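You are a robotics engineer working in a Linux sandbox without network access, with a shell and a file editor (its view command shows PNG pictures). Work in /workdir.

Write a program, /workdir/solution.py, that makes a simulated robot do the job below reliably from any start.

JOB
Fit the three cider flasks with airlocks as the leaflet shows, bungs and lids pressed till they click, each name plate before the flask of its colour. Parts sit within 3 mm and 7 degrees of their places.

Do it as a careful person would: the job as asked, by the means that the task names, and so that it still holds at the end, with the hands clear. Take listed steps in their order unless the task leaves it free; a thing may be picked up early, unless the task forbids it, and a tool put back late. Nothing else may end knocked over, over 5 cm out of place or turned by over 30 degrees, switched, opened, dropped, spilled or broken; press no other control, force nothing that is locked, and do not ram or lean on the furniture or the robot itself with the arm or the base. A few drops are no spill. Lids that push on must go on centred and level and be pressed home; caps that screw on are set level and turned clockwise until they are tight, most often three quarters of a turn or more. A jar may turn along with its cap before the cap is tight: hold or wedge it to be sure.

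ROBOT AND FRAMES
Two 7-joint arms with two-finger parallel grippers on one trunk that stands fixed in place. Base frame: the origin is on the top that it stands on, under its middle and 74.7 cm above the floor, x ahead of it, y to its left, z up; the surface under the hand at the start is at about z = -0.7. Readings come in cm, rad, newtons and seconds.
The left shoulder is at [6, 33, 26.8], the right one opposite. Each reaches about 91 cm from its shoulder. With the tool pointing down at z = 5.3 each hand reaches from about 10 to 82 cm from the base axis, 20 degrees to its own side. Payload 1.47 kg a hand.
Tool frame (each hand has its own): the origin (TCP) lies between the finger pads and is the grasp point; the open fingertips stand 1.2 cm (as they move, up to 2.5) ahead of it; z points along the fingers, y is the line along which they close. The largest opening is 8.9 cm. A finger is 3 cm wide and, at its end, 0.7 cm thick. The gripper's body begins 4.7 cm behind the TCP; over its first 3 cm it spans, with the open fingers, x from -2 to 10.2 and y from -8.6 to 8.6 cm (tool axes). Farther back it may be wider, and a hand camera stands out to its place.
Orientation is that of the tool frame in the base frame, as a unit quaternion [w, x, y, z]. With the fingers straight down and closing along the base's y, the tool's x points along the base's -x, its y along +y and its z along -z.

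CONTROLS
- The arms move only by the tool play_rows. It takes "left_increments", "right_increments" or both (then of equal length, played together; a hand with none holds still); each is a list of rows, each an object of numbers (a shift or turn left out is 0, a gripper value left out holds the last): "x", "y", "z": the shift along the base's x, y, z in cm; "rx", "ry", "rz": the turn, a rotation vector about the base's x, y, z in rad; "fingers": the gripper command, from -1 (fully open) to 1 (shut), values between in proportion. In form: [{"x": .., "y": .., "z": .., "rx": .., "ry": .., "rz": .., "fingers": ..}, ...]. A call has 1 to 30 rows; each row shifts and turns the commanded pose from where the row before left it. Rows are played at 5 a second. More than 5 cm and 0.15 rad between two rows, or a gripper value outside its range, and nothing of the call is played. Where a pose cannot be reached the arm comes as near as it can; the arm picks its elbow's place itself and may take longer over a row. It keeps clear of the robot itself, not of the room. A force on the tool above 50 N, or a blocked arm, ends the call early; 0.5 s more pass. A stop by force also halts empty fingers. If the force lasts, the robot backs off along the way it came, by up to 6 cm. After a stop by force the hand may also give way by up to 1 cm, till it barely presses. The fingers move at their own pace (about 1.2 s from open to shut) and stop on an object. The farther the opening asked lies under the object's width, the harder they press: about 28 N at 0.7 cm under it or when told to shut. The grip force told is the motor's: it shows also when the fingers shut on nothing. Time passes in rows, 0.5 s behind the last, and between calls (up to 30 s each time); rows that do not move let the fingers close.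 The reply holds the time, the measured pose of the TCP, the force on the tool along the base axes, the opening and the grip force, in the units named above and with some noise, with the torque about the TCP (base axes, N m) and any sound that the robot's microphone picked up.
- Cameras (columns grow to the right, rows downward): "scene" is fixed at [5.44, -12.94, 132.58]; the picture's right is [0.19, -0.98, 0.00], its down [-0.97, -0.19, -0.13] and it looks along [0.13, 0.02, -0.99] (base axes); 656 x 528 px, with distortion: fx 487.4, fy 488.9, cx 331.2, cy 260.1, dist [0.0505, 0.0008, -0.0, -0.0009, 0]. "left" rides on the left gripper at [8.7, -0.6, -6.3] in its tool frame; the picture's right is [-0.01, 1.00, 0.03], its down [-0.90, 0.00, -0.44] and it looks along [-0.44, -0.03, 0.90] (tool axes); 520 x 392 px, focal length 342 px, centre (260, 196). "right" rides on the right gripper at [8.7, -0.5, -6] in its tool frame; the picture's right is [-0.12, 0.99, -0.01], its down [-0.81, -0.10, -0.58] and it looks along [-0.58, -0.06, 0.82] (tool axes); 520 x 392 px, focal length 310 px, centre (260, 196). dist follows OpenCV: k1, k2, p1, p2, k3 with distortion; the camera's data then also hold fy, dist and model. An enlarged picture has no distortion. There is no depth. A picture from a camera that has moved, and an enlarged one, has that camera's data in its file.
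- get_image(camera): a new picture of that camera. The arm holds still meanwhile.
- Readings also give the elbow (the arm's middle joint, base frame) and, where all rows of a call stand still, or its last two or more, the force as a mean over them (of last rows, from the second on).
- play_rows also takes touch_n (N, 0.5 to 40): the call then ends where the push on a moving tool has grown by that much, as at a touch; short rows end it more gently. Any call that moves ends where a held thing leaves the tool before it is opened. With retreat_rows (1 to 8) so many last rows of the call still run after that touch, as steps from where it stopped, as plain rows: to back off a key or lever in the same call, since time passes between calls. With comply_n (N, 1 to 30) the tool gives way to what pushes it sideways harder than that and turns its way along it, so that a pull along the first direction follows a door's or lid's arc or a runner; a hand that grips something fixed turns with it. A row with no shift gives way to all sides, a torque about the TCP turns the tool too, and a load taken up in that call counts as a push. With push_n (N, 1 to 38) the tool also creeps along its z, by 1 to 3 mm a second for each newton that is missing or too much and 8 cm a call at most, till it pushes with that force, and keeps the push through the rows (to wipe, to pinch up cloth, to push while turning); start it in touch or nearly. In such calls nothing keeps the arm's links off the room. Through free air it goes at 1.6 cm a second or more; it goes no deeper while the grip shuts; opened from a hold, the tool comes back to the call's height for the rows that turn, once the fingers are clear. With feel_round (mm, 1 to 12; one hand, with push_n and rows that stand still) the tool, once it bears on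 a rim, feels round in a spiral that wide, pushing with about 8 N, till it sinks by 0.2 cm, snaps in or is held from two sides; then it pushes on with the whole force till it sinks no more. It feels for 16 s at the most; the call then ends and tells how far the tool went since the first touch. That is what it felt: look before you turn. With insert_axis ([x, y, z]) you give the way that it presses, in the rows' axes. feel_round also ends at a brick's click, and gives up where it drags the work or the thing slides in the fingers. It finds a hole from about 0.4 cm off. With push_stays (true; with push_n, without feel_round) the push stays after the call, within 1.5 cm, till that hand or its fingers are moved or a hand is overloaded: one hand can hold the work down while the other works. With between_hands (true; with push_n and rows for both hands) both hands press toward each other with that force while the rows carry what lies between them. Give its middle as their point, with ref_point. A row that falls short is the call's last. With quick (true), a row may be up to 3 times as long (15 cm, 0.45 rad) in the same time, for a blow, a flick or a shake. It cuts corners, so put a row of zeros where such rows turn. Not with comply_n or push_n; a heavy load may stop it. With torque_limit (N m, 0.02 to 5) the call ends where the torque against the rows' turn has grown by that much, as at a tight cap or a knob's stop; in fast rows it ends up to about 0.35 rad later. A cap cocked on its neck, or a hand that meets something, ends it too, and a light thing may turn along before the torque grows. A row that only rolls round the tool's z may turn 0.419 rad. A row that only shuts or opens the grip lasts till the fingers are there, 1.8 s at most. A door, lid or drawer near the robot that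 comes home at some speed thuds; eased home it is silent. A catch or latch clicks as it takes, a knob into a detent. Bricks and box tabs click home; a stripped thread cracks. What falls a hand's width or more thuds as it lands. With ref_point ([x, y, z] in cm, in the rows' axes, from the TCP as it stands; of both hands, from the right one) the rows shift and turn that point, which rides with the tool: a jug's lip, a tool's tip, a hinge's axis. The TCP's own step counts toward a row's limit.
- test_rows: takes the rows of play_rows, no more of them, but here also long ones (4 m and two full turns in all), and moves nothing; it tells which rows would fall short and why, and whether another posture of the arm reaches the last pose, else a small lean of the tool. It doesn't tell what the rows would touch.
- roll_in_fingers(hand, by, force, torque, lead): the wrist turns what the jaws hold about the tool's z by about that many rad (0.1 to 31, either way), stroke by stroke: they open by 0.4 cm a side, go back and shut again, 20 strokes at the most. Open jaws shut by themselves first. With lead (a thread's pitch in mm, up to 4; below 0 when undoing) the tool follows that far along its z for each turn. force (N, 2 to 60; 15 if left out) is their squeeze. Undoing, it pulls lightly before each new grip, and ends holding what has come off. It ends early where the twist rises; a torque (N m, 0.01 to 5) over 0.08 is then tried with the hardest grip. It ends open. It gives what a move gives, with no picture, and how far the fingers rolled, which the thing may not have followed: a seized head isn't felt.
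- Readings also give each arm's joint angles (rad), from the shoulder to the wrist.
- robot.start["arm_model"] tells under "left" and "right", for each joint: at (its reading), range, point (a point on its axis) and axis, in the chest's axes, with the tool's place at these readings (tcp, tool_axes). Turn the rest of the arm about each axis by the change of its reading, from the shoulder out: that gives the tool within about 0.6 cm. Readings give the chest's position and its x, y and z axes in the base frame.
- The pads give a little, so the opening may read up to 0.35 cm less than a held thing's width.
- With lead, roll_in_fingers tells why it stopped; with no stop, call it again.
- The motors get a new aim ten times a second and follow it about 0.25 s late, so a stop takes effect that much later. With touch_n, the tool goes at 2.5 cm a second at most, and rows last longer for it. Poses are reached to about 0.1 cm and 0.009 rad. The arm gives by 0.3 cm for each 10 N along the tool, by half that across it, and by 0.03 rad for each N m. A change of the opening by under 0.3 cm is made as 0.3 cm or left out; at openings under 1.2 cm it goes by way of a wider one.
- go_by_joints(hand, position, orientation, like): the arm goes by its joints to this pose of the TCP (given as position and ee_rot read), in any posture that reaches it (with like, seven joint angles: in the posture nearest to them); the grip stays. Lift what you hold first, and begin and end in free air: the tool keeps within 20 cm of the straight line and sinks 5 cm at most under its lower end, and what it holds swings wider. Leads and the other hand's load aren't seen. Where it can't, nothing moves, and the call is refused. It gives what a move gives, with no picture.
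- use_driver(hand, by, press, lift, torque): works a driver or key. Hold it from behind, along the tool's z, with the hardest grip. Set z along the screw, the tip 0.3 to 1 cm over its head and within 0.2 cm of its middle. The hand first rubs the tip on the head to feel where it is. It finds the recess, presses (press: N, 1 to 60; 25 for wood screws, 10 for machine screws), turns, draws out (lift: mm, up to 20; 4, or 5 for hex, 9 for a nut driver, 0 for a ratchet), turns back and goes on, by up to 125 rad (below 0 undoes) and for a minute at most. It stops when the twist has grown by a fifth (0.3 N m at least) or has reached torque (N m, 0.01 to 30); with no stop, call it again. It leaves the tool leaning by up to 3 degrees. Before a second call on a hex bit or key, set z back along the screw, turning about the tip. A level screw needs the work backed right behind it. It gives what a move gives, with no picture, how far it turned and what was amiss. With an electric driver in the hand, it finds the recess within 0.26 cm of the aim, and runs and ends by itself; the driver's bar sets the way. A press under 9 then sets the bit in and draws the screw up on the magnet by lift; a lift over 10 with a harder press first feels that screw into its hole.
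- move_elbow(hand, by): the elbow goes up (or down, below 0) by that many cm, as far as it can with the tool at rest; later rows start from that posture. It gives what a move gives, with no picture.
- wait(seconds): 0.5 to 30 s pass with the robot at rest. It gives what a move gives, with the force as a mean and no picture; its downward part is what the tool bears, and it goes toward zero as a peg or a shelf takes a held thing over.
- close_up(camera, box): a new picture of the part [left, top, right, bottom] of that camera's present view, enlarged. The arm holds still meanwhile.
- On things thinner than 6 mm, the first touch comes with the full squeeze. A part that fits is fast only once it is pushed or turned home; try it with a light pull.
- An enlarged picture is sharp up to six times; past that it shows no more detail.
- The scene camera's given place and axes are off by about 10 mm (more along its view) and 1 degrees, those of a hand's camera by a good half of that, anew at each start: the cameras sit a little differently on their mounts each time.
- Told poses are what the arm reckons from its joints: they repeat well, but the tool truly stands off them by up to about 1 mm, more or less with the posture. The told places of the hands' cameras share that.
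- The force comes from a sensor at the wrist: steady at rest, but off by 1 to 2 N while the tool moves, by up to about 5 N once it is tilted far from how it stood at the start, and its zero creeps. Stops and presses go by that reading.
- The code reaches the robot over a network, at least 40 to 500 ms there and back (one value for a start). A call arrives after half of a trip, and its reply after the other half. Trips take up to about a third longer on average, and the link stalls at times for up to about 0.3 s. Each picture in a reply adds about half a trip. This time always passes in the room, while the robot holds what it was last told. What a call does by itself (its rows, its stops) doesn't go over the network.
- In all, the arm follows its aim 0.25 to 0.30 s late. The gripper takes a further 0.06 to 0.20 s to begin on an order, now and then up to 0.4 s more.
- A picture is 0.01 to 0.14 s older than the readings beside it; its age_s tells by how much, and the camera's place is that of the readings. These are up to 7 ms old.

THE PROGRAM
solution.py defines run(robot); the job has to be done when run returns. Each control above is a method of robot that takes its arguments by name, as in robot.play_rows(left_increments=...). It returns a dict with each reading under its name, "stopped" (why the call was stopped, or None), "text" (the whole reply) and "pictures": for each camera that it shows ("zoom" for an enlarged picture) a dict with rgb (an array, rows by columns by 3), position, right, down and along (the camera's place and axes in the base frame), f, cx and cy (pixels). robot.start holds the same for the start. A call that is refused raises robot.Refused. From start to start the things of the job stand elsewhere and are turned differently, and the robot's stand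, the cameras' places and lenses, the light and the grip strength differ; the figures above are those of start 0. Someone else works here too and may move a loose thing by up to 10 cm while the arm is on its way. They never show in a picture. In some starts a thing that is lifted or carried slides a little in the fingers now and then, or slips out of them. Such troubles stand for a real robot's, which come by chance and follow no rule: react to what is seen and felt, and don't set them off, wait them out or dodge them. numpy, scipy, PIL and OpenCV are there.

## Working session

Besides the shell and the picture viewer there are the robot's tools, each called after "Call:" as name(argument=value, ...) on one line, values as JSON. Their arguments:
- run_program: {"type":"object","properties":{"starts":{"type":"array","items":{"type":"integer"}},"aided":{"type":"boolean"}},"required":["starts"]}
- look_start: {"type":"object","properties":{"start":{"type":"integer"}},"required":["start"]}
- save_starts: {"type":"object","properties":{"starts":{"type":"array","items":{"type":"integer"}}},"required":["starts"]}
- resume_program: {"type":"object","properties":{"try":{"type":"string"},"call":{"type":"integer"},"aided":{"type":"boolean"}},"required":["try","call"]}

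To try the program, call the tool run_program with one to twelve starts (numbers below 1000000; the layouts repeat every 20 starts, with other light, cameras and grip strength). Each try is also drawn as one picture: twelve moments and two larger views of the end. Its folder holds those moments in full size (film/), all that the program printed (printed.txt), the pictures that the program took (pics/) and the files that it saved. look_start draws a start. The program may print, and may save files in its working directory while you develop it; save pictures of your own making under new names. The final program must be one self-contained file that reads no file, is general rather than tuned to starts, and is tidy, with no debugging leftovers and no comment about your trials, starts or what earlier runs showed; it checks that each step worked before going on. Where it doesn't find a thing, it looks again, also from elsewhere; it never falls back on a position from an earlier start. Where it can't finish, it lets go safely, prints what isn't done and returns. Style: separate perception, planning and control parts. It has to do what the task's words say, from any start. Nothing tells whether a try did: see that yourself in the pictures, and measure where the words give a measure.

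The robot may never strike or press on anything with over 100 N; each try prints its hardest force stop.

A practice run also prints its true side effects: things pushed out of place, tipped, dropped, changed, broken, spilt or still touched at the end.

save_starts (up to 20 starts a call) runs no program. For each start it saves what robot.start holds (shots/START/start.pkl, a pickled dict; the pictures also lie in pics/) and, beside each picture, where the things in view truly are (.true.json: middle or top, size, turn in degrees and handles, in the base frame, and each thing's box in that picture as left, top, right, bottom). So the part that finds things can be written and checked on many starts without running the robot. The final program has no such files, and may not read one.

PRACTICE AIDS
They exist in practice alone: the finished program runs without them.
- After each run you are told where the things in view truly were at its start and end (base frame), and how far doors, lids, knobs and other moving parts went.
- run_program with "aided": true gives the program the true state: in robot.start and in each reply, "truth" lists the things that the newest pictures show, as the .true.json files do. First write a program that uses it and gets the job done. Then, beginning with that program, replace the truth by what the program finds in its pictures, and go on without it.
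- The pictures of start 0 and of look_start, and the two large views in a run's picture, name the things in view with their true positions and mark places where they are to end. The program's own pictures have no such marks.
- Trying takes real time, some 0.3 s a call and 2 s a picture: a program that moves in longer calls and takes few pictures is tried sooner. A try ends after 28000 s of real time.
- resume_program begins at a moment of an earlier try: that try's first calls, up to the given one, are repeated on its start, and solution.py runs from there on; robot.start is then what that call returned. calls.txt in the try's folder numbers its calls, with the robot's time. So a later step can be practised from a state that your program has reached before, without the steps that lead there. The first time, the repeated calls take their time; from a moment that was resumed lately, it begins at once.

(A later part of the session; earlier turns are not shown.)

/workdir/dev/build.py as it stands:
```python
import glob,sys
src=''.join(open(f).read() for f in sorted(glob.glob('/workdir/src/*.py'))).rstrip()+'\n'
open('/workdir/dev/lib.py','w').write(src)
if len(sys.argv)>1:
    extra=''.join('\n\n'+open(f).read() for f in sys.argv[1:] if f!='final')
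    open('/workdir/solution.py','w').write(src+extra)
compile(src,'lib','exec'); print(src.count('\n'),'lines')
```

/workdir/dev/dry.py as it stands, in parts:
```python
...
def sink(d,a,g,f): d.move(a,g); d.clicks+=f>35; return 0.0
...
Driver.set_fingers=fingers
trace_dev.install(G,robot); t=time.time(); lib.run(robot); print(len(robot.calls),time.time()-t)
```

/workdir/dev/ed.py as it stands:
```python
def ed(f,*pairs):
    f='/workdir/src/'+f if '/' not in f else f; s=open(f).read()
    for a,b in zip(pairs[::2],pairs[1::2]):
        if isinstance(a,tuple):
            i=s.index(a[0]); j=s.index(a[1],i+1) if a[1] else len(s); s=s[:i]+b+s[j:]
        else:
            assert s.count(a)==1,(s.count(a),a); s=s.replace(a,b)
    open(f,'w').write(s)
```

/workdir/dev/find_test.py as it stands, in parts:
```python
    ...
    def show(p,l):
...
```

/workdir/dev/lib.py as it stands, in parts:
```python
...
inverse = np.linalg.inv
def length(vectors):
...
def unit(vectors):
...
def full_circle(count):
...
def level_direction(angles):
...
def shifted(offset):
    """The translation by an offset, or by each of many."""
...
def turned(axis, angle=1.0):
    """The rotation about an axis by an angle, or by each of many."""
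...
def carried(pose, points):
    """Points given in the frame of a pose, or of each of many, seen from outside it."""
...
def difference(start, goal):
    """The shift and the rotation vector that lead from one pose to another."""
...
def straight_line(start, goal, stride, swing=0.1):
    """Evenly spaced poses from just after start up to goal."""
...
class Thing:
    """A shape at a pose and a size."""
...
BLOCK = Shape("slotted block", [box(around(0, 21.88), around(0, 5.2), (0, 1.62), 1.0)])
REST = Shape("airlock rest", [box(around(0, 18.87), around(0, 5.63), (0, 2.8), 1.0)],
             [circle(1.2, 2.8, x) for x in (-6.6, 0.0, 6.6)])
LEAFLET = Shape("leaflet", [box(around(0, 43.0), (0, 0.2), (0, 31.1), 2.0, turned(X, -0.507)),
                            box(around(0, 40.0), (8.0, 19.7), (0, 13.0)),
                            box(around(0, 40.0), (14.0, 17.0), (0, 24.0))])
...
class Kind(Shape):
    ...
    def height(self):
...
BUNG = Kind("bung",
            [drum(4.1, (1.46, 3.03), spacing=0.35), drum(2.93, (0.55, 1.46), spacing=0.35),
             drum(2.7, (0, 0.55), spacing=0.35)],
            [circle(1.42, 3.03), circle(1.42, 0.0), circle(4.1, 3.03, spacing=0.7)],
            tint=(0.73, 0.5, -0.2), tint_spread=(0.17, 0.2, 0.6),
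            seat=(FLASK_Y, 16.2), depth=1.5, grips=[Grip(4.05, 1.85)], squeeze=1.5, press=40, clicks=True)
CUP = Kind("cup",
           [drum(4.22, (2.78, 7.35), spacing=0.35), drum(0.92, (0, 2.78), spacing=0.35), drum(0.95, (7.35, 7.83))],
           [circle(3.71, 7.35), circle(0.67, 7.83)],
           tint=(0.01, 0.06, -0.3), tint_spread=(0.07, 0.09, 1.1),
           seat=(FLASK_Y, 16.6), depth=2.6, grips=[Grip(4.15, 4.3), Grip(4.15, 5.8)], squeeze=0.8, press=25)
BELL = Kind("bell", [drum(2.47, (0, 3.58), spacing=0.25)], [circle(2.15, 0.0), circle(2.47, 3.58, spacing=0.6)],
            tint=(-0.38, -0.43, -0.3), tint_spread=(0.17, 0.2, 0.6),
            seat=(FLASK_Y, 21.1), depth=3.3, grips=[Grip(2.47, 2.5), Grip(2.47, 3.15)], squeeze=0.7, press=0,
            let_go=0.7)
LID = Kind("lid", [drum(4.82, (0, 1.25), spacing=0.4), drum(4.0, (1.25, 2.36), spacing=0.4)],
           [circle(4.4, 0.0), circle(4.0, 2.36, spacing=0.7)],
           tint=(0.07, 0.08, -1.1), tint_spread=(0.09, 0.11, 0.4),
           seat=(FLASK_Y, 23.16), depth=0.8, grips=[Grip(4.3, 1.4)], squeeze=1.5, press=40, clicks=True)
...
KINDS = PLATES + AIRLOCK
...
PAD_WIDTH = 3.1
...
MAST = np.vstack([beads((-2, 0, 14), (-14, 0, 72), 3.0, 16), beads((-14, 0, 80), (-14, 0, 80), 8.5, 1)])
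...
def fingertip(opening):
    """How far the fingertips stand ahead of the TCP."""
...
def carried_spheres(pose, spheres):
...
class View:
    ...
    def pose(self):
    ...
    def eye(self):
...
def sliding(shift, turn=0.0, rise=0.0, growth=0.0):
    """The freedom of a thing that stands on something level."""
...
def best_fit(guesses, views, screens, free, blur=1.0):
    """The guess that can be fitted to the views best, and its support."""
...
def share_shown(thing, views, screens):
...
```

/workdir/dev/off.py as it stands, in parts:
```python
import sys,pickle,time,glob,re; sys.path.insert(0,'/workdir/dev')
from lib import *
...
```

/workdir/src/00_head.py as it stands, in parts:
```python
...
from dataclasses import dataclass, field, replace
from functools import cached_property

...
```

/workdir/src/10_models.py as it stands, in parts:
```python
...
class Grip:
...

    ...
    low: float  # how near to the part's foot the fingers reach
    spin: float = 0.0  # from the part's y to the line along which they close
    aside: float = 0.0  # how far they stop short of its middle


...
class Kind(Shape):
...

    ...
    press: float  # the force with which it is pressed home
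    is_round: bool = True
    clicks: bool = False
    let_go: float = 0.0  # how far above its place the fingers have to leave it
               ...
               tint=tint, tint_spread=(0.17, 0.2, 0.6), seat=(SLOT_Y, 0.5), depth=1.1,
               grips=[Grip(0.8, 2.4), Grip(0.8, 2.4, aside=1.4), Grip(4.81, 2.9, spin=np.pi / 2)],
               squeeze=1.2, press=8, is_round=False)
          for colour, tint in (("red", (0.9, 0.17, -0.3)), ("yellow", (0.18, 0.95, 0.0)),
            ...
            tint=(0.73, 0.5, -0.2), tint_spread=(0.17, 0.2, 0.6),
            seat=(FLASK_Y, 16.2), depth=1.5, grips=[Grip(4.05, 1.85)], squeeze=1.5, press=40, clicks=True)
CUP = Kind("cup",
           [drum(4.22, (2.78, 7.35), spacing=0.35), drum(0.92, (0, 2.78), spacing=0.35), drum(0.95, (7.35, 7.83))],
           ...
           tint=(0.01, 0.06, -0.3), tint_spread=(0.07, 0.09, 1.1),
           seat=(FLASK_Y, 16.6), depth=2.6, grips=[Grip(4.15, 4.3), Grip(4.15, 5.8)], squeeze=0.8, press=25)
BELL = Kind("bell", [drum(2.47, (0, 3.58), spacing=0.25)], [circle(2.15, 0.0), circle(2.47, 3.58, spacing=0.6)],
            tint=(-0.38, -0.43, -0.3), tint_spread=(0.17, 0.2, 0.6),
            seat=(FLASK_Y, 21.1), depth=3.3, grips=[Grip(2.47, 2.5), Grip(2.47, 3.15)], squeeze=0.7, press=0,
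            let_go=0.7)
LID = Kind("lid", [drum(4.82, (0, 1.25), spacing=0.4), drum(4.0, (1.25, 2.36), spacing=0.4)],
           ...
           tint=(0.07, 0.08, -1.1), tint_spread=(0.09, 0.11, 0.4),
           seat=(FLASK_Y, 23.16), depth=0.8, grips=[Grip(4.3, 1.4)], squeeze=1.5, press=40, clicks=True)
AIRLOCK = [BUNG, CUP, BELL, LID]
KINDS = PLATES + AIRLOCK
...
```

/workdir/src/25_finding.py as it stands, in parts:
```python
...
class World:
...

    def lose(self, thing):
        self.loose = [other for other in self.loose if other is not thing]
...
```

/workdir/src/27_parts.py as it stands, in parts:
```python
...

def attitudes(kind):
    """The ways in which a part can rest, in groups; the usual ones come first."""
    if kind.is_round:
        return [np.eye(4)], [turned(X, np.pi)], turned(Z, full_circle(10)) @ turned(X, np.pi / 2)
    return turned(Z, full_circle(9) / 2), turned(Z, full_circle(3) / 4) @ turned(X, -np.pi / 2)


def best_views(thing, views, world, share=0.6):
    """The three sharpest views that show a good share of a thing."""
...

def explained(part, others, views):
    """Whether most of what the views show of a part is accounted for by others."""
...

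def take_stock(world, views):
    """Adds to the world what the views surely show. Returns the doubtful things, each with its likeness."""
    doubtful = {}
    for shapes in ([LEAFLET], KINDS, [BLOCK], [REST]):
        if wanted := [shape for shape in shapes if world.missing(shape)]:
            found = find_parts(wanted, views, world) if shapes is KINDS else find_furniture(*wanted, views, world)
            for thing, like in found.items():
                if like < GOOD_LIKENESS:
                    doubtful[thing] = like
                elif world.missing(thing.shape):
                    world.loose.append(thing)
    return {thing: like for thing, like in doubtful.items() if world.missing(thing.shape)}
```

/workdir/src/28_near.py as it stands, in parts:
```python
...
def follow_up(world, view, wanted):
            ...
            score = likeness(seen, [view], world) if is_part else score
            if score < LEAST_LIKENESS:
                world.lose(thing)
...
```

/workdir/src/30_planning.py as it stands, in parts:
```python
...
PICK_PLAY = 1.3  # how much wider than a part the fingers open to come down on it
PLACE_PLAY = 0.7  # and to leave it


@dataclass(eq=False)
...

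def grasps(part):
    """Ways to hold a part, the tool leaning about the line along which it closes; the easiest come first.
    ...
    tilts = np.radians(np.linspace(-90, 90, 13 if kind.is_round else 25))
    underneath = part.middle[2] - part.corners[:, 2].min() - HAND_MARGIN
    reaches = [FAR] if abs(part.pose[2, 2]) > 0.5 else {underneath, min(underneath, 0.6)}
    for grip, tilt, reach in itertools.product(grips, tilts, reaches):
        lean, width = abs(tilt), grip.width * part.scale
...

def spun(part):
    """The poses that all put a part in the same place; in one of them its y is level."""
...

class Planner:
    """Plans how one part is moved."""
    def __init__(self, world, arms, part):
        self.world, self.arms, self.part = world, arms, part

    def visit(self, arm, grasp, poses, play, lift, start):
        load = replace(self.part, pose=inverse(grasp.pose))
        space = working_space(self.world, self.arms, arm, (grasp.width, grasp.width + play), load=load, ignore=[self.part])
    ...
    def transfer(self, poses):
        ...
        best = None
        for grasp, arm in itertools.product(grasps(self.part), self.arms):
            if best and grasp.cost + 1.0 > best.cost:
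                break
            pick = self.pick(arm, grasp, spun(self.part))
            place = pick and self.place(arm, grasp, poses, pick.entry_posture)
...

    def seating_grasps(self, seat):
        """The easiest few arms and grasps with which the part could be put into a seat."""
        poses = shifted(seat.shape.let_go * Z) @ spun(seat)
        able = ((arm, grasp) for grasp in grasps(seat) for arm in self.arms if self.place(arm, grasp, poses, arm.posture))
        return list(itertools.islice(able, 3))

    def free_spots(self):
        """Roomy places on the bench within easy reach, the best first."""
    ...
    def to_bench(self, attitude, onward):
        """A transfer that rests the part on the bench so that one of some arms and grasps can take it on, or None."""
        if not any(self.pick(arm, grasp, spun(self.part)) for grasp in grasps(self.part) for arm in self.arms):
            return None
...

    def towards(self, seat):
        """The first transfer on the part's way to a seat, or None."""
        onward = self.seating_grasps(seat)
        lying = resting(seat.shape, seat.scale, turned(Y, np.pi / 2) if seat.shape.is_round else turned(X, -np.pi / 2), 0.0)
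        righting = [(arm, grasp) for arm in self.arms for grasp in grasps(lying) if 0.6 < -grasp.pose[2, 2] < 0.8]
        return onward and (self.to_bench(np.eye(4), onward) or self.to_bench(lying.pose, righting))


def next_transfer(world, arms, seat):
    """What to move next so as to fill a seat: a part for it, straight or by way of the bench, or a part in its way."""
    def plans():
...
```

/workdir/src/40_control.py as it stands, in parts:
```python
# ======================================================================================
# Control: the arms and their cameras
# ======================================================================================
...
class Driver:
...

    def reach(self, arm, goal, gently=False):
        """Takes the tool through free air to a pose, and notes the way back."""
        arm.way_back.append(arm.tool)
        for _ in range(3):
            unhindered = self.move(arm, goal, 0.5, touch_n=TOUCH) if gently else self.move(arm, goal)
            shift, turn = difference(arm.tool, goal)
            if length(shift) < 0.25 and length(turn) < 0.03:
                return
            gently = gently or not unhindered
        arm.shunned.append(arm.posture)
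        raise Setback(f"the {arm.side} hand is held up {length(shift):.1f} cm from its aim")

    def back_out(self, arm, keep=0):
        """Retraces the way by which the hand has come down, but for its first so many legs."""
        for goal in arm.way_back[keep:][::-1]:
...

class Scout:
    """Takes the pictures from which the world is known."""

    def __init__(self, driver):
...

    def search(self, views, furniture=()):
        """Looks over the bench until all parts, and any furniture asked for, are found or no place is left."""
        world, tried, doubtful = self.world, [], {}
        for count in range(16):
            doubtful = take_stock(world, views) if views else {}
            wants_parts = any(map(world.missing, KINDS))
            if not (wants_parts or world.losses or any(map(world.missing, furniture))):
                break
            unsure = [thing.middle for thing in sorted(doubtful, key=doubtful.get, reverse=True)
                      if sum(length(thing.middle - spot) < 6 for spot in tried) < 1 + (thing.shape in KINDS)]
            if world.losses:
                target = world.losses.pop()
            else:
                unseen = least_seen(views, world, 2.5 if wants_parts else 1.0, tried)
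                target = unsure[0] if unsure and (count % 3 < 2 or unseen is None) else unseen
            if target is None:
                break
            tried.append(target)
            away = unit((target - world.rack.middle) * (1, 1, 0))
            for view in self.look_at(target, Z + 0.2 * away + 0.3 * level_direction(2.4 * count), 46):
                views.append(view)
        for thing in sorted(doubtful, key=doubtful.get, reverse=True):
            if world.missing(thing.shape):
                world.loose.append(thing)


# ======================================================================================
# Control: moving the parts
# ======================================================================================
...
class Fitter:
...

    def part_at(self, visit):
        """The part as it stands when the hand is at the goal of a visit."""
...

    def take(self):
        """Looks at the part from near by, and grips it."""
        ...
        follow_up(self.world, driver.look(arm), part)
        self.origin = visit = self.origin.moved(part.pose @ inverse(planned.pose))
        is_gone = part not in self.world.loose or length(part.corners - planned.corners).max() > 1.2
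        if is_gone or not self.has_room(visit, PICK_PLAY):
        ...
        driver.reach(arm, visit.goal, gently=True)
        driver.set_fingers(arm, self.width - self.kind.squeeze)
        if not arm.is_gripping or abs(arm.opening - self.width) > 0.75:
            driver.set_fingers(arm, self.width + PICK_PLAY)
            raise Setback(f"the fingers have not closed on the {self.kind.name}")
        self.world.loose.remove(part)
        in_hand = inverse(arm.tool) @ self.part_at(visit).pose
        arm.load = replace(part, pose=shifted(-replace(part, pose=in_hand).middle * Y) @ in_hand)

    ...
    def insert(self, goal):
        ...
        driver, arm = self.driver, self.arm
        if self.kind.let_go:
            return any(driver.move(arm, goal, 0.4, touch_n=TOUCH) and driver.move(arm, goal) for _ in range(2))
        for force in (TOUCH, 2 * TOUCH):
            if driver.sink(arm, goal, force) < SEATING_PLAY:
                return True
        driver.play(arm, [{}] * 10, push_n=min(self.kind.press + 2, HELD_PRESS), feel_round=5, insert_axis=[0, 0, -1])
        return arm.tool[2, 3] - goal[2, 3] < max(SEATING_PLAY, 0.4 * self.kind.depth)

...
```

```bash
cd /workdir && cat > tmp/e.py <<'EOF'
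import sys; sys.path.insert(0,'/workdir/dev')
from ed import ed
ed('10_models.py',
'''    is_round: bool = True
''','''    tilts: tuple  # at which it can lie once it has fallen over, in degrees; the steadiest comes first
    is_round: bool = True
''',
'squeeze=1.2, press=8, is_round=False)','squeeze=1.2, press=8, tilts=(90,), is_round=False)',
'''grips=[Grip(4.05, 1.85)], squeeze=1.5, press=40, clicks=True)''','''grips=[Grip(4.05, 1.85)],
            squeeze=1.5, press=40, tilts=(65, 90, 180), clicks=True)''',
'''grips=[Grip(4.15, 4.3), Grip(4.15, 5.8)], squeeze=0.8, press=25)''','''grips=[Grip(4.15, 4.3), Grip(4.15, 5.8)],
           squeeze=0.8, press=25, tilts=(90, 164))''',
'''Grip(2.47, 3.15)], squeeze=0.7, press=0,
            let_go=0.7)''','''Grip(2.47, 3.15)],
            squeeze=0.7, press=0, tilts=(90, 180), let_go=0.7)''',
'''grips=[Grip(4.3, 1.4)], squeeze=1.5, press=40, clicks=True)''','''grips=[Grip(4.3, 1.4)],
           squeeze=1.5, press=40, tilts=(110, 90, 180), clicks=True)''')
ed('27_parts.py',('def attitudes','def best_views'),'''def attitudes(kind):
    """The ways in which a part can rest, in groups that differ in tilt; the upright ones come first."""
    if not kind.is_round:
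        return [turned(Z, full_circle(9) / 2), turned(Z, full_circle(3) / 4) @ turned(X, -np.pi / 2)]
    return [turned(Z, full_circle(10 if tilt % 180 else 1)) @ turned(X, -np.radians(tilt)) for tilt in (0, *kind.tilts)]


''',
('def part_at','def explained'),'''def accounts(kind, spot, views, world):
    """For each tilt at which a part can rest, the one that best fits the views near a spot, and its likeness."""
    def put(attitude):
        in_block = not kind.is_round and attitude[2, 2] > 0.5
        part = resting(kind, world.rack.scale, attitude, world.table + in_block * BLOCK_FLOOR)
        return replace(part, pose=shifted(spot * (1, 1, 0)) @ part.pose)

    views = best_views(put(np.eye(4)), views, world)
    for group in attitudes(kind) if views else ():
        free = sliding(0.9, 0.2 if len(group) > 1 else 0.0)
        part, _ = best_fit([put(attitude) for attitude in group], views, world.things(), free)
        if share_shown(part, views, world.things()) > 0.5:
            yield part if kind.is_round or is_upright(part) else name_upright(part, views), likeness(part, views, world)


def part_at(kind, spot, views, world):
    """The part of a kind that the views show near a spot, and its likeness. In doubt it stands upright."""
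    best, score = None, 0.0
    for part, like in accounts(kind, spot, views, world):
        if like > (1.3 if best and is_upright(best) else 1.0) * score:
            best, score = part, like
        if score > SURE_LIKENESS:
            break
    return best, score


''')
ed('28_near.py','''            if score < LEAST_LIKENESS:''','''            if thing is wanted and score < SURE_LIKENESS:
                seen, score = max([(seen, 1.15 * score), *accounts(thing.shape, seen.middle, [view], world)],
                                  key=lambda pair: pair[1])
            if score < LEAST_LIKENESS:''')
ed('30_planning.py',
'''    underneath = part.middle[2] - part.corners[:, 2].min() - HAND_MARGIN
    reaches = [FAR] if abs(part.pose[2, 2]) > 0.5 else {underneath, min(underneath, 0.6)}
''','''    underneath = kind.corners[:, 1].max() * part.scale - HAND_MARGIN
    reaches = [FAR] if is_upright(part) else {underneath, min(underneath, 0.6)}
''',
('    def seating_grasps','    def free_spots'),'''    def seating_grasps(self, seat, choice):
        """The first few grasps of a choice, each with an arm, with which the part could be put into a seat."""
        poses = shifted(seat.shape.let_go * Z) @ spun(seat)
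        able = ((arm, grasp) for grasp in choice for arm in self.arms if self.place(arm, grasp, poses, arm.posture))
        return list(itertools.islice(able, 3))

''',
('    def towards','def next_transfer'),'''    def towards(self, seat):
        """The first transfer on the part's way to a seat: it is stood up or, failing that, laid on its side."""
        kind, onward = seat.shape, self.seating_grasps(seat, grasps(seat))
        lying = resting(kind, seat.scale, turned(Y if kind.is_round else -X, np.radians(kind.tilts[0])), 0.0)
        righting = [grasp for grasp in grasps(lying) if 0.4 < -grasp.pose[2, 2] < 0.8]
        return onward and (self.to_bench(np.eye(4), onward)
                           or self.to_bench(lying.pose, list(itertools.product(self.arms, righting))))


''')
ed('40_control.py',
('    def reach','    def back_out'),'''    def reach(self, arm, goal, gently=False):
        """Takes the tool through free air to a pose, and notes the way back."""
        arm.way_back.append(arm.tool)
        for _ in range(3):
            unhindered = self.move(arm, goal, 0.5, touch_n=TOUCH) if gently else self.move(arm, goal)
            shift, turn = difference(arm.tool, goal)
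            if length(shift) < 0.25 and length(turn) < 0.03:
                return
            if not unhindered:
                break
        arm.shunned.append(arm.posture)
        raise Setback(f"the {arm.side} hand is held up {length(shift):.1f} cm from its aim")

''',
('    def take','        driver.set_fingers(arm, self.width - self.kind.squeeze)'),'''    def take_aim(self):
        """Looks at the part, and corrects the way to it."""
        part, planned = self.transfer.part, self.part_at(self.transfer.pick)
        follow_up(self.world, self.driver.look(self.arm), part)
        part.pose = nearest_spin(part, planned)
        self.origin = self.transfer.pick.moved(part.pose @ inverse(planned.pose))
        is_gone = part not in self.world.loose or length(part.corners - planned.corners).max() > 1.2
        if is_gone or part.pose[:3, 2] @ planned.pose[:3, 2] < 0.97 or not self.has_room(self.origin, PICK_PLAY):
            raise Setback(f"the {self.kind.name} does not lie as it was seen")

    def take(self):
        """Comes down on the part, with a last look just before the fingers pass it, and grips it."""
        driver, arm, part = self.driver, self.arm, self.transfer.part
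        driver.back_out(arm)
        driver.set_fingers(arm, self.width + PICK_PLAY)
        driver.enter(self.origin)
        self.take_aim()
        poses = np.array(straight_line(self.origin.look, self.origin.above, 0.5))
        driver.reach(arm, poses[part.distance(carried(poses, fingertip(arm.opening) * Z)) > 0.8][-1], gently=True)
        self.take_aim()
        driver.reach(arm, self.origin.above, gently=True)
        arm.way_back.pop()
        driver.reach(arm, self.origin.goal, gently=True)
''',
'''        if not arm.is_gripping or abs(arm.opening - self.width) > 0.75:
            driver.set_fingers(arm, self.width + PICK_PLAY)
''','''        if not (arm.is_gripping and -0.8 < arm.opening - self.width < 0.45):
            driver.set_fingers(arm, self.width + PICK_PLAY)
            self.world.lose(part)
''',
'''self.part_at(visit).pose
        arm.load''','''part.pose
        arm.load''')
ed('30_planning.py','''class Planner:''','''def nearest_spin(part, other):
    """Of the poses that put a part in the same place, the one nearest to the pose of another."""
    relative = inverse(part.pose) @ other.pose
    spin = np.arctan2(relative[1, 0] - relative[0, 1], relative[0, 0] + relative[1, 1])
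    return part.pose @ turned(Z, spin if part.shape.is_round else np.pi * np.round(spin / np.pi))


class Planner:''')
EOF
python tmp/e.py && python dev/build.py && cat > dev/flip_test.py <<'EOF'
"""can fallen parts be planned to the seat?"""
from off import *
rng=np.random.default_rng(1)
for n in map(int,sys.argv[1:]):
    w,A,V=full_world(n); arms=list(A.values())
    for a in arms: a.posture=a.parking
    for kind in [PLATES[0]]+AIRLOCK:
        for tl in kind.tilts:
            loose=list(w.loose); ps=w.parts(kind); p=ps[rng.integers(len(ps))]
            for _ in range(50):
                q=resting(kind,p.scale,turned(Z,rng.uniform(0,7))@turned(X,-np.radians(tl)),w.table); q.pose=shifted(np.r_[p.middle[:2]+rng.normal(size=2)*5,0])@q.pose
                if min(t.distance(q.corners).min() for t in w.things(but=[p]))>0.5 and w.over_bench(q.middle): break
            w.loose=[t for t in w.loose if t not in ps]+[q]; out=[]; t0=time.time()
            for step in range(4):
                tr=next_transfer(w,arms,w.seat(kind,0))
                if not tr: out.append('NONE'); break
                f=lambda v:int(round(np.degrees(np.arccos(-v.goal[2,2].clip(-1,1)))*np.sign(v.goal[2,0]+1e-6)))
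                e=replace(tr.part,pose=tr.place.goal@inverse(tr.grasp.pose))
                out.append(f"{tr.pick.arm.side[0]} {'' if tr.part.shape is kind else tr.part.shape.name} {f(tr.pick)}>{f(tr.place)} {'seat' if tr.seat else int(np.degrees(np.arccos(e.pose[2,2].clip(-1,1))))}")
                if tr.seat: break
                w.loose=[t for t in w.loose if t is not tr.part]+[e]
            print(n,kind.name,tl,out,round(time.time()-t0),flush=True); w.loose=loose
EOF
timeout 550 python dev/flip_test.py 0 > tmp/f0.txt & timeout 550 python dev/flip_test.py 18; wait; cat tmp/f0.txt
```

```text
2081 lines
18 red name plate 90 ['r  52>-38 seat'] 1
18 bung 65 ['r  -14>60 seat'] 1
18 bung 90 ['r  30>-60 seat'] 1
18 bung 180 ['NONE'] 15
18 cup 90 ['r  61>-30 seat'] 2
18 cup 164 ['l  -18>60 89', 'r  -30>60 seat'] 19
18 bell 90 ['l  60>-30 seat'] 1
18 bell 180 ['NONE'] 21
18 lid 110 ['r  -38>75 seat'] 1
18 lid 90 ['r  -15>75 seat'] 2
18 lid 180 ['r  0>70 110', 'l  66>-45 seat'] 14
0 red name plate 90 ['r  -30>60 0', 'r  0>0 seat'] 3
0 bung 65 ['r  -31>45 seat'] 1
0 bung 90 ['r  30>90 seat'] 1
0 bung 180 ['NONE'] 102
0 cup 90 ['l  30>90 seat'] 3
0 cup 164 ['r  4>77 89', 'r  60>-30 seat'] 31
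0 bell 90 ['l  -30>60 seat'] 3
0 bell 180 ['NONE'] 22
0 lid 110 ['r  -35>75 seat'] 1
0 lid 90 ['r  15>-75 seat'] 1
0 lid 180 ['r  -15>55 110', 'r  66>-45 seat'] 16
```

```bash
cd /workdir && cat > tmp/t2.py <<'EOF'
import sys; sys.path.insert(0,'/workdir/dev')
from off import *
w,A,V=full_world(18); arms=list(A.values()); a=arms[1]
w.loose=[]
for kind in (BUNG,BELL,LID):
  for tl in (90,):
    p=resting(kind,w.rack.scale,turned(X,np.pi),w.table); p.pose=shifted((30,-70,0))@p.pose
    q=resting(kind,w.rack.scale,turned(Y,np.radians(tl)),w.table); q.pose=shifted((30,-70,0))@q.pose
    print(kind.name)
    for g in grasps(p):
        sp=Space(w,a,MAST,(g.width,g.width+1.3)); h=lambda P:sp.height(carried_spheres(P@g.pose,sp.hand))
        t=(p.pose@g.pose)
        print('  ',int(np.degrees(np.arccos(-t[2,2].clip(-1,1))*np.sign(t[2,0]))),h(spun(p)).max().round(2),h(spun(q)).max().round(2),h(spun(q)).argmax(),end=';')
    print('\n righting')
    for g in grasps(q):
        sp=Space(w,a,MAST,(g.width,g.width+1.3)); h=lambda P:sp.height(carried_spheres(P@g.pose,sp.hand))
        print('  ',tilt(g),h(spun(q)).max().round(2),end=';')
    print()
EOF
python tmp/t2.py
```

```text
bung
   0 0.27 -3.33 20;   15 0.01 -3.87 10;   -15 0.01 -0.82 17;   30 -0.15 -2.54 9;   0 0.27 -3.33 20;   -29 -0.15 0.36 18;   45 -0.05 -0.33 7;   15 -0.29 -3.31 10;   -15 -0.29 0.28 18;   30 -0.81 -1.74 9;   59 0.4 0.36 6;   -44 -0.89 0.37 18;   -29 -0.81 1.49 18;   45 -1.18 0.76 7;   75 -0.81 0.31 6;   59 -1.25 1.49 6;   -59 -3.89 0.36 18;   -44 -2.02 1.5 18;   75 -1.56 1.44 6;   90 -3.96 0.41 6;   -59 -5.53 1.49 18;   -74 -7.23 0.31 18;   90 -3.96 1.36 6;   -74 -7.99 1.44 18;   -90 -10.24 0.41 18;   -90 -10.24 1.36 18;
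 righting
   0 -3.33;   -15 -3.86;   15 -0.82;   -30 -2.54;   0 -3.33;   30 0.36;   -45 -0.33;   -15 -3.3;   15 0.28;   -30 -1.74;   -60 0.36;   45 0.37;   30 1.49;   -45 0.76;   -75 0.31;   -60 1.49;   60 0.36;   45 1.5;   -75 1.44;   -90 0.41;   60 1.49;   75 0.31;   -90 1.36;   75 1.44;   90 0.41;   90 1.36;
bell
   0 0.27 -4.11 20;   15 -0.2 -3.87 10;   -15 -0.2 -0.82 18;   30 -0.61 -2.74 9;   0 0.27 -4.11 20;   -29 -0.61 0.36 18;   45 -0.84 -0.29 7;   15 -0.29 -3.7 10;   -15 -0.29 -0.48 18;   30 -0.81 -2.5 9;   59 -0.66 0.36 6;   -44 -1.61 0.37 18;   -29 -0.81 0.7 18;   45 -1.18 0.04 7;   75 -0.78 0.31 6;   59 -1.25 0.7 6;   -59 -4.89 0.36 18;   -44 -1.95 0.72 18;   75 -1.54 0.65 6;   90 -3.96 0.23 6;   -59 -5.49 0.7 18;   -74 -7.21 0.31 18;   90 -3.96 0.57 6;   -74 -7.96 0.65 18;   -90 -10.24 0.23 18;   -90 -10.24 0.57 18;
 righting
   0 -4.11;   -15 -3.87;   0 -4.11;   -15 -3.87;   15 -0.82;   -30 -2.74;   15 -0.82;   -30 -2.74;   0 -4.11;   30 0.36;   -45 -0.29;   -15 -3.7;   0 -4.11;   30 0.36;   -45 -0.29;   -15 -3.7;   15 -0.48;   -30 -2.5;   15 -0.48;   -60 0.36;   -30 -2.5;   45 0.37;   -60 0.36;   30 0.7;   -45 0.04;   45 0.37;   30 0.7;   -45 0.04;   -75 0.31;   -60 0.7;   60 0.36;   45 0.72;   -75 0.31;   -60 0.7;   60 0.36;   45 0.72;   -75 0.65;   -90 0.23;   60 0.7;   -75 0.65;   -90 0.23;   75 0.31;   60 0.7;   75 0.31;   -90 0.57;   -90 0.57;   75 0.65;   75 0.65;   90 0.23;   90 0.23;   90 0.57;   90 0.57;
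lid
   0 1.34 -2.98 20;   15 1.14 -3.8 10;   -15 1.14 -0.72 17;   30 1.12 -2.47 9;   0 1.34 -2.98 20;   -29 1.12 0.36 18;   45 1.37 -0.37 7;   15 0.78 -3.12 10;   -15 0.78 0.61 18;   30 0.27 -1.42 9;   59 1.47 0.37 6;   -44 0.47 0.37 18;   -29 0.27 1.83 18;   45 -0.11 1.05 7;   75 0.24 0.55 6;   59 -0.18 1.83 6;   -59 -2.86 0.37 18;   -44 -1.01 1.85 18;   75 -0.51 1.78 6;   90 -2.89 0.76 6;   -59 -4.5 1.83 18;   -74 -6.18 0.55 18;   90 -2.89 1.71 6;   -74 -6.94 1.78 18;   -90 -9.16 0.76 18;   -90 -9.16 1.71 18;
 righting
   0 -2.98;   -15 -3.69;   15 -0.71;   -30 -2.45;   0 -2.98;   30 0.36;   -45 -0.33;   -15 -3.0;   15 0.62;   -30 -1.4;   -60 0.37;   45 0.37;   30 1.83;   -45 1.09;   -75 0.55;   -60 1.83;   60 0.37;   45 1.85;   -75 1.78;   -90 0.76;   60 1.83;   75 0.55;   -90 1.71;   75 1.78;   90 0.76;   90 1.71;
```

```bash
cd /workdir && cat > tmp/e.py <<'EOF'
import sys; sys.path.insert(0,'/workdir/dev')
from ed import ed
ed('10_models.py','tilts=(65, 90, 180)','tilts=(90, 65, 180)','in degrees; the steadiest comes first','in degrees; it is laid down at the first',
'grips=[Grip(4.3, 1.4)],','grips=[Grip(4.3, 1.4), Grip(4.9, 0.3)],')
ed('30_planning.py',('def grasps','def spun'),'''def fingertip_place(grip, scale, lean, reach):
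    """Where in a part's xz plane the fingertips come, so that no corner of them is more than reach past its axis."""
    x, z = PAD_WIDTH * (2 * lean / np.pi - 0.5) - grip.aside, grip.low * scale
    if reach < FAR:
        x = min(x, reach - PAD_WIDTH * np.cos(lean))
        z = max(z + min(x, 0) * np.tan(lean), LOWEST_GRIP)
    return np.array([x, 0, z]) + PAD_WIDTH / 2 * np.array([np.cos(lean), 0, np.sin(lean)])


def grasps(part):
    """Ways to hold a part, the tool leaning about the line along which it closes; the easiest come first.

    They come from the part's top, unless it stands on that.
    """
    kind, found = part.shape, []
    frame, grips, reaches, widest = np.eye(4), kind.grips, [FAR], kind.solids[0].corners
    if not is_upright(part):
        grips = [grip for grip in grips if grip.width > 0.95 * np.ptp(widest[:, 0])]
        reaches = [widest[:, 1].max() * part.scale - HAND_MARGIN]
    if part.pose[2, 2] < -0.5:
        frame = shifted(kind.height * part.scale * Z) @ turned(X, np.pi)
        grips = [Grip(grips[0].width, kind.height - widest[:, 2].max() + LOWEST_GRIP, np.pi / 2)]
    elif 0.6 < reaches[0] < FAR:
        reaches.append(0.6)
    tilts = np.radians(np.linspace(-90, 90, 13 if kind.is_round else 25))
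    for (rank, grip), tilt, reach in itertools.product(enumerate(grips), tilts, reaches):
        lean, width = abs(tilt), grip.width * part.scale
        tip = fingertip_place(grip, part.scale, lean, reach) * (np.sign(tilt), 1, 1)
        pose = turned(Z, grip.spin) @ shifted(tip) @ turned(Y, np.pi - tilt) @ shifted(-fingertip(width) * Z)
        cost = 0.5 * lean + 1.2 * lean ** 2 + max(tilt, 0) + grip.cost + (reach < reaches[0])
        found.append(Grasp(frame @ pose, width, cost))
    return sorted(found, key=lambda grasp: grasp.cost)


'''.replace('(rank, grip), tilt, reach in itertools.product(enumerate(grips)','grip, tilt, reach in itertools.product(grips'),
'''        self.world, self.arms, self.part = world, arms, part
''','''        self.world, self.arms, self.part = world, arms, part
        self.holds = [(arm, grasp) for grasp in grasps(part) for arm in arms]
        self.pick_here = cache(lambda arm, grasp: self.pick(arm, grasp, spun(part)))
''',
'''        for grasp, arm in itertools.product(grasps(self.part), self.arms):''','''        for arm, grasp in self.holds:''',
'''            pick = self.pick(arm, grasp, spun(self.part))''','''            pick = self.pick_here(arm, grasp)''',
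'''any(self.pick(arm, grasp, spun(self.part)) for grasp in grasps(self.part) for arm in self.arms)''','''any(self.pick_here(arm, grasp) for arm, grasp in self.holds)''',
'''    def seating_grasps(self, seat, choice):
        """The first few grasps of a choice, each with an arm, with which''','''    def seating_grasps(self, seat):
        """The easiest few arms and grasps with which''','for grasp in choice for arm','for grasp in grasps(seat) for arm','self.seating_grasps(seat, grasps(seat))','self.seating_grasps(seat)')
ed('00_head.py','import cached_property','import cache, cached_property')
ed('10_models.py','''    spin: float = 0.0 ''','''    cost: float = 0.0
    spin: float = 0.0 ''',
'Grip(0.8, 2.4, aside=1.4), Grip(4.81, 2.9, spin','Grip(0.8, 2.4, 0.15, aside=1.4), Grip(4.81, 2.9, 0.2, spin',
'Grip(4.15, 5.8)','Grip(4.15, 5.8, 0.6)','Grip(2.47, 3.15)','Grip(2.47, 3.15, 0.25)','Grip(4.9, 0.3)','Grip(4.9, 0.3, 0.5)')
EOF
python tmp/e.py && python dev/build.py; timeout 550 python dev/flip_test.py 0 > tmp/f0.txt & timeout 550 python dev/flip_test.py 18; wait; cat tmp/f0.txt
```

```text
2091 linesTraceback (most recent call last):
  File "/workdir/dev/flip_test.py", line 15, in <module>
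    tr=next_transfer(w,arms,w.seat(kind,0))
  File "/workdir/dev/lib.py", line 1641, in next_transfer
    return next(filter(None, plans()), None)
  File "/workdir/dev/lib.py", line 1631, in plans
    yield from (Planner(world, arms, part).to_seat(seat) for part in parts)
  File "/workdir/dev/lib.py", line 1631, in <genexpr>
    yield from (Planner(world, arms, part).to_seat(seat) for part in parts)
                ~~~~~~~^^^^^^^^^^^^^^^^^^^
  File "/workdir/dev/lib.py", line 1558, in __init__
    self.holds = [(arm, grasp) for grasp in grasps(part) for arm in arms]
                                            ~~~~~~^^^^^^
  File "/workdir/dev/lib.py", line 1532, in grasps
    tip = fingertip_place(grip, part.scale, lean, reach) * (np.sign(tilt), 1, 1)
          ~~~~~~~~~~~~~~~^^^^^^^^^^^^^^^^^^^^^^^^^^^^^^^
  File "/workdir/dev/lib.py", line 1510, in fingertip_place
    z = max(z + min(x, 0) * np.tan(lean), LOWEST_GRIP)
                                          ^^^^^^^^^^^
NameError: name 'LOWEST_GRIP' is not defined
Traceback (most recent call last):
  File "/workdir/dev/flip_test.py", line 15, in <module>
    tr=next_transfer(w,arms,w.seat(kind,0))
  File "/workdir/dev/lib.py", line 1641, in next_transfer
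    return next(filter(None, plans()), None)
  File "/workdir/dev/lib.py", line 1631, in plans
    yield from (Planner(world, arms, part).to_seat(seat) for part in parts)
  File "/workdir/dev/lib.py", line 1631, in <genexpr>
    yield from (Planner(world, arms, part).to_seat(seat) for part in parts)
                ~~~~~~~^^^^^^^^^^^^^^^^^^^
  File "/workdir/dev/lib.py", line 1558, in __init__
    self.holds = [(arm, grasp) for grasp in grasps(part) for arm in arms]
                                            ~~~~~~^^^^^^
  File "/workdir/dev/lib.py", line 1532, in grasps
    tip = fingertip_place(grip, part.scale, lean, reach) * (np.sign(tilt), 1, 1)
          ~~~~~~~~~~~~~~~^^^^^^^^^^^^^^^^^^^^^^^^^^^^^^^
  File "/workdir/dev/lib.py", line 1510, in fingertip_place
    z = max(z + min(x, 0) * np.tan(lean), LOWEST_GRIP)
                                          ^^^^^^^^^^^
NameError: name 'LOWEST_GRIP' is not defined
```

```bash
cd /workdir && python - <<'EOF'
import sys; sys.path.insert(0,'/workdir/dev')
from ed import ed
ed('30_planning.py','''PLACE_PLAY = 0.7  # and to leave it
''','''PLACE_PLAY = 0.7  # and to leave it
LOWEST_GRIP = 0.3  # how near to the table they come
''')
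EOF
python dev/build.py; timeout 550 python dev/flip_test.py 0 > tmp/f0.txt & timeout 550 python dev/flip_test.py 18; wait; cat tmp/f0.txt
```

```text
2092 lines
18 red name plate 90 ['r  52>-38 seat'] 1
18 bung 90 ['r  -30>60 seat'] 1
18 bung 65 ['r  5>-60 seat'] 1
18 bung 180 ['r  -30>60 89', 'r  -30>60 seat'] 6
18 cup 90 ['r  61>-30 seat'] 2
18 cup 164 ['l  -22>60 89', 'r  -30>60 seat'] 7
18 bell 90 ['l  60>-30 seat'] 1
18 bell 180 ['r  -30>60 89', 'r  -30>60 seat'] 8
18 lid 110 ['r  -38>75 seat'] 1
18 lid 90 ['l  -41>60 seat'] 2
18 lid 180 ['r  -15>55 109', 'r  66>-45 seat'] 6
0 red name plate 90 ['r  -30>60 0', 'r  0>0 seat'] 3
0 bung 90 ['r  -15>75 seat'] 0
0 bung 65 ['l  -52>15 seat'] 1
0 bung 180 ['r  -30>60 89', 'r  77>-15 seat'] 8
0 cup 90 ['l  30>90 seat'] 4
0 cup 164 ['r  -15>60 89', 'r  -52>45 seat'] 11
0 bell 90 ['l  -30>60 seat'] 3
0 bell 180 ['r  -30>60 89', 'r  -30>60 seat'] 10
0 lid 110 ['r  -35>75 seat'] 1
0 lid 90 ['r  15>-75 seat'] 1
0 lid 180 ['r  -15>55 109', 'r  66>-45 seat'] 6
```

```bash
cd /workdir && cat > tmp/e.py <<'EOF'
import sys; sys.path.insert(0,'/workdir/dev')
from ed import ed
ed('40_control.py',
('''        if self.kind.let_go:
            return any''','        driver.play(arm, [{}] * 10'),'''        if self.kind.let_go:
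            return driver.move(arm, goal, 0.4, touch_n=TOUCH) and driver.move(arm, goal)
        for force in (TOUCH, 2 * TOUCH):
            height = driver.sink(arm, goal, force)
            if not SEATING_PLAY < height < self.kind.depth + SEATING_PLAY:
                return height < SEATING_PLAY
''',
('    def search(','''# ======================================================================================
# Control: moving the parts'''),'''    def search(self, views, furniture=()):
        """Looks over the bench until all parts, and any furniture asked for, are found or no place is left."""
        def looks_at(thing):
            return sum(length(thing.middle - spot) < 6 for spot in tried)

        world, tried = self.world, []
        for count in range(MOST_LOOKS + 1):
            doubtful = take_stock(world, views) if views else []
            world.admit([thing for thing in doubtful if thing.shape in KINDS and looks_at(thing) > 1])
            wants_parts = any(map(world.missing, KINDS))
            if not (wants_parts or world.losses or any(map(world.missing, furniture))):
                break
            unsure = [thing.middle for thing in doubtful
                      if world.missing(thing.shape) and looks_at(thing) <= (thing.shape in KINDS)]
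            if world.losses:
                target = world.losses.pop()
            else:
                unseen = least_seen(views, world, 2.5 if wants_parts else 1.0, tried)
                target = unsure[0] if unsure and (count % 3 < 2 or unseen is None) else unseen
            if target is None or count == MOST_LOOKS:
                break
            tried.append(target)
            away = unit((target - world.rack.middle) * (1, 1, 0))
            views += self.look_at(target, Z + 0.2 * away + 0.3 * level_direction(2.4 * count), 46)
        world.admit(doubtful)


'''),
ed('40_control.py','''

class Scout:''','''MOST_LOOKS = 16  # in one search


class Scout:''')
ed('27_parts.py',('def take_stock',None),'''def take_stock(world, views):
    """Adds to the world what the views surely show. Returns the doubtful things, the likeliest first."""
    found = {}
    for shapes in ([LEAFLET], KINDS, [BLOCK], [REST]):
        if wanted := [shape for shape in shapes if world.missing(shape)]:
            found |= find_parts(wanted, views, world) if shapes is KINDS else find_furniture(*wanted, views, world)
            world.admit([thing for thing, like in found.items() if like > GOOD_LIKENESS])
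    return [thing for thing in sorted(found, key=found.get, reverse=True) if found[thing] <= GOOD_LIKENESS]


''')
ed('25_finding.py','''    def lose(self''','''    def admit(self, things):
        """Takes in things, in their order, as long as any of their shape are missing."""
        for thing in things:
            if self.missing(thing.shape) and thing not in self.loose:
                self.loose.append(thing)

    def lose(self''')
EOF
python tmp/e.py && cat > dev/x_toss.py <<'EOF'
def _toss(robot):
    job=Job(robot); w,d=job.world,job.driver; plates=job.scout.survey()
    def lay(part,tilt,h=0):
        P=Planner(w,d.arms,part); r=resting(part.shape,part.scale,turned(Y,np.radians(tilt)),h)
        for spot in itertools.islice(P.free_spots(),3):
            poses=shifted(spot)@turned(Z,full_circle(12))@r.pose
            tr=P.transfer(np.vstack([spun(replace(r,pose=p))[::12] for p in poses]))
            if tr: break
        else: print('no plan',part.shape.name,tilt); return
        print('TOSS',part.shape.name,tilt,h,spot)
        f=Fitter(d,tr)
        try:
            f.take()
            if h:
                d.enter(tr.place); d.reach(f.arm,tr.place.goal); f.arm.load=None; d.set_fingers(f.arm,8)
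                e=resting(part.shape,part.scale,np.eye(4),0); e.pose=shifted(spot)@e.pose; w.loose.append(e)
            else: f.set_down(tr.place)
            d.back_out(f.arm,keep=1); d.look(f.arm)
            print('  truth',[(t['name'],t['centre'],t['tilt']) for t in robot.log[-1].get('truth') or [] if length((t['centre']-spot)[:2])<15])
            d.back_out(f.arm); return w.loose[-1]
        except Setback as e: print('Setback',e); job.recover(f)
    done=[]
    for kind,acts in ((LID,[(165,12),(90,0)]),(BUNG,[(165,12),(65,0)]),(BELL,[(90,0),(90,0)]),(CUP,[(90,0)])):
        ps=sorted(w.parts(kind),key=lambda p:-min(min(t.distance(p.middle[None])[0] for t in w.things(but=[p])),8)+min(length(p.middle-a.shoulder) for a in d.arms)/20)
        for p,a in zip(ps,acts): done.append(lay(p,*a))
        if kind is BELL and done[-1]:
            p=done.pop(); m=p.scale*p.shape.middle; p.pose=p.pose@shifted(m)@turned(X,np.pi)@shifted(-m); done.append(lay(p,0))
        w.loose.remove(ps[2]); w.fixtures.append(ps[2])
    for k,flask in zip(plates,range(3)):
        tr=next_transfer(w,d.arms,w.seat(k,flask))
        if not tr: continue
        f=Fitter(d,tr)
        try:
            f.take(); d.back_out(f.arm); f.arm.load=None; d.set_fingers(f.arm,8)
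        except Setback as e: print('Setback',e); job.recover(f)
        spot=tr.part.middle
    for a in (0,2.1,4.2): job.scout.look_at(spot,Z+.4*level_direction(a),46)
    print('  truth',[(t['name'],t['centre'],t['tilt']) for t in robot.log[-1].get('truth') or [] if 'plate' in t['name']])
    for p in filter(None,done): w.lose(p)
    w.losses=w.losses[::3]+[spot]
    print('TOSSED')
    job.scout.search([])
    for k in PLATES:
        if w.missing(k): w.fixtures.append(Thing(k,shifted(spot)))
    for kind in AIRLOCK:
        for flask in (1,0): job.fill(kind,flask)
    job.withdraw(); job.report()
ATTEMPTS=4
def run(robot):
    import sys; sys.path.insert(0,'/workdir/dev')
    from rec import Rec, watchdog
    import trace_dev
    watchdog(2400); robot=Rec(robot); trace_dev.install(globals(),robot)
    try: _toss(robot)
    finally: robot.save()
EOF
python dev/build.py dev/x_toss.py && cd tmp && sed -e "s/trace_dev.install(G,robot); t=time.time(); lib.run(robot)/exec(open('..\/dev\/x_toss.py').read(),G); trace_dev.install(G,robot); t=time.time(); lib._toss(robot)/" ../dev/dry.py > ../dev/dry2.py && timeout 450 python ../dev/dry2.py 18 | grep -v -E "set_fing|sink|look_at|find_held|rack_off" | cut -c1-150 | head -60
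```

```text
2097 lines
   4    0 find_rack rack@[ 35.28 -22.81   8.41]/0 
  23    0 calibrate [ 35.28 -22.81  -0.13] 0.965 0.33 
  23    0 match_plates [red name plate yellow name plate green name plate] 
  23    0 take_stock views 10 missing [] doubt {} 
no plan lid 165
TOSS lid 90 0 [ 65.08 -20.76  -0.13]
  27    0 follow_up lid@[43.2  16.1   0.97]/0 share 0.00 like 0.00 losses [] 
  29    0 follow_up lid@[43.2  16.1   0.97]/0 share 0.00 like 0.00 losses [] 
  truth []
no plan bung 165
TOSS bung 65 0 [ 18.97 -67.43  -0.13]
  51    0 follow_up bung@[ 49.7  -73.7    1.27]/0 share 0.65 like 0.28 losses [] 
  53    0 follow_up bung@[ 49.7  -73.7    1.27]/0 share 0.49 like 0.25 losses [] 
  truth []
no plan bell 90
no plan bell 90
TOSS cup 90 0 [ 32.49 -77.7   -0.13]
  76    0 follow_up cup@[49.1  19.3   3.57]/0 share 0.00 like 0.00 losses [] 
  78    0 follow_up cup@[49.1  19.3   3.57]/0 share 0.00 like 0.00 losses [] 
  truth []
  97    0 next_transfer ======== right red name plate@[ 41.3  -63.6    2.67]/0 w4.6 tilt 0->0 seat True q[-0.71  0.27 -0.    2.25 -0.    0.62 -1.55] q
 101    0 follow_up red name plate@[ 41.3  -63.6    2.67]/0 share 0.00 like 0.00 losses [] 
 103    0 follow_up red name plate@[ 41.3  -63.6    2.67]/0 share 0.00 like 0.00 losses [] 
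 110    0 next_transfer ======== right yellow name plate@[ 30.1  -53.5    2.67]/0 w4.6 tilt 0->0 seat True q[-0.71 -0.15  0.    2.79 -0.    0.5  -1.54
 114    0 follow_up yellow name plate@[ 30.1  -53.5    2.67]/0 share 0.00 like 0.00 losses [] 
 116    0 follow_up yellow name plate@[ 30.1  -53.5    2.67]/0 share 0.00 like 0.00 losses [] 
 123    0 next_transfer ======== right green name plate@[ 35.7  -58.5    2.67]/0 w4.6 tilt 0->0 seat True q[-0.71  0.07 -0.    2.53 -0.    0.54 -1.56]
 127    0 follow_up green name plate@[ 35.7  -58.5    2.67]/0 share 0.00 like 0.00 losses [] 
 129    0 follow_up green name plate@[ 35.7  -58.5    2.67]/0 share 0.00 like 0.00 losses [] 
  truth []
TOSSED
 144    0 take_stock views 1 missing [('red name plate', 1), ('yellow name plate', 1), ('green name plate', 1), ('bung', 1), ('cup', 1), ('lid', 1)] d
 146    0 take_stock views 2 missing [('red name plate', 1), ('yellow name plate', 1), ('green name plate', 1), ('bung', 1), ('cup', 1), ('lid', 1)] d
 149    0 take_stock views 3 missing [('red name plate', 1), ('yellow name plate', 1), ('green name plate', 1), ('bung', 1), ('cup', 1), ('lid', 1)] d
 152    0 take_stock views 4 missing [('red name plate', 1), ('yellow name plate', 1), ('green name plate', 1), ('bung', 1), ('cup', 1), ('lid', 1)] d
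 155    0 take_stock views 5 missing [('red name plate', 1), ('yellow name plate', 1), ('green name plate', 1), ('bung', 1), ('cup', 1), ('lid', 1)] d
 157    0 take_stock views 6 missing [('red name plate', 1), ('yellow name plate', 1), ('green name plate', 1), ('bung', 1), ('cup', 1), ('lid', 1)] d
 159    0 take_stock views 7 missing [('red name plate', 1), ('yellow name plate', 1), ('green name plate', 1), ('bung', 1), ('cup', 1), ('lid', 1)] d
 161    0 take_stock views 8 missing [('red name plate', 1), ('yellow name plate', 1), ('green name plate', 1), ('bung', 1), ('cup', 1), ('lid', 1)] d
 163    0 take_stock views 9 missing [('red name plate', 1), ('yellow name plate', 1), ('green name plate', 1), ('bung', 1), ('cup', 1), ('lid', 1)] d
 165    0 take_stock views 10 missing [('red name plate', 1), ('yellow name plate', 1), ('green name plate', 1), ('bung', 1), ('cup', 1), ('lid', 1)] 
 167    0 take_stock views 11 missing [('red name plate', 1), ('yellow name plate', 1), ('green name plate', 1), ('bung', 1), ('cup', 1), ('lid', 1)] 
 169    0 take_stock views 12 missing [('red name plate', 1), ('yellow name plate', 1), ('green name plate', 1), ('bung', 1), ('cup', 1), ('lid', 1)] 
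 173    0 take_stock views 13 missing [('red name plate', 1), ('yellow name plate', 1), ('green name plate', 1), ('bung', 1), ('cup', 1), ('lid', 1)] 
 176    0 take_stock views 14 missing [('red name plate', 1), ('yellow name plate', 1), ('green name plate', 1), ('bung', 1), ('cup', 1), ('lid', 1)] 
 178    0 take_stock views 15 missing [('red name plate', 1), ('yellow name plate', 1), ('green name plate', 1), ('bung', 1), ('cup', 1), ('lid', 1)] 
 180    0 take_stock views 16 missing [('red name plate', 1), ('yellow name plate', 1), ('green name plate', 1), ('bung', 1), ('cup', 1), ('lid', 1)] 
 180    0 next_transfer ======== right bung@[ 58.1  -41.7    1.27]/0 w3.9 tilt 0->0 seat True q[-0.17  0.46 -0.    2.   -0.    0.67  0.32] q[ 0.32 -0.
 184    0 follow_up bung@[ 58.1  -41.7    1.27]/0 share 0.72 like 0.24 losses [] 
 186    0 follow_up bung@[ 58.1  -41.7    1.27]/0 share 0.73 like 0.25 losses [] 
 198    0 insert True clicks 0 
 205    0 press_home 0.00 clicks 1 
 211    0 take_stock views 1 missing [('bung', 1), ('cup', 1), ('lid', 1)] doubt {} 
 214    0 take_stock views 2 missing [('bung', 1), ('cup', 1), ('lid', 1)] doubt {} 
 217    0 take_stock views 3 missing [('bung', 1), ('cup', 1), ('lid', 1)] doubt {} 
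 221    0 take_stock views 4 missing [('bung', 1), ('cup', 1), ('lid', 1)] doubt {} 
 225    0 take_stock views 5 missing [('bung', 1), ('cup', 1), ('lid', 1)] doubt {} 
 227    0 take_stock views 6 missing [('bung', 1), ('cup', 1), ('lid', 1)] doubt {} 
 230    0 take_stock views 7 missing [('bung', 1), ('cup', 1), ('lid', 1)] doubt {} 
 233    0 take_stock views 8 missing [('bung', 1), ('cup', 1), ('lid', 1)] doubt {} 
```

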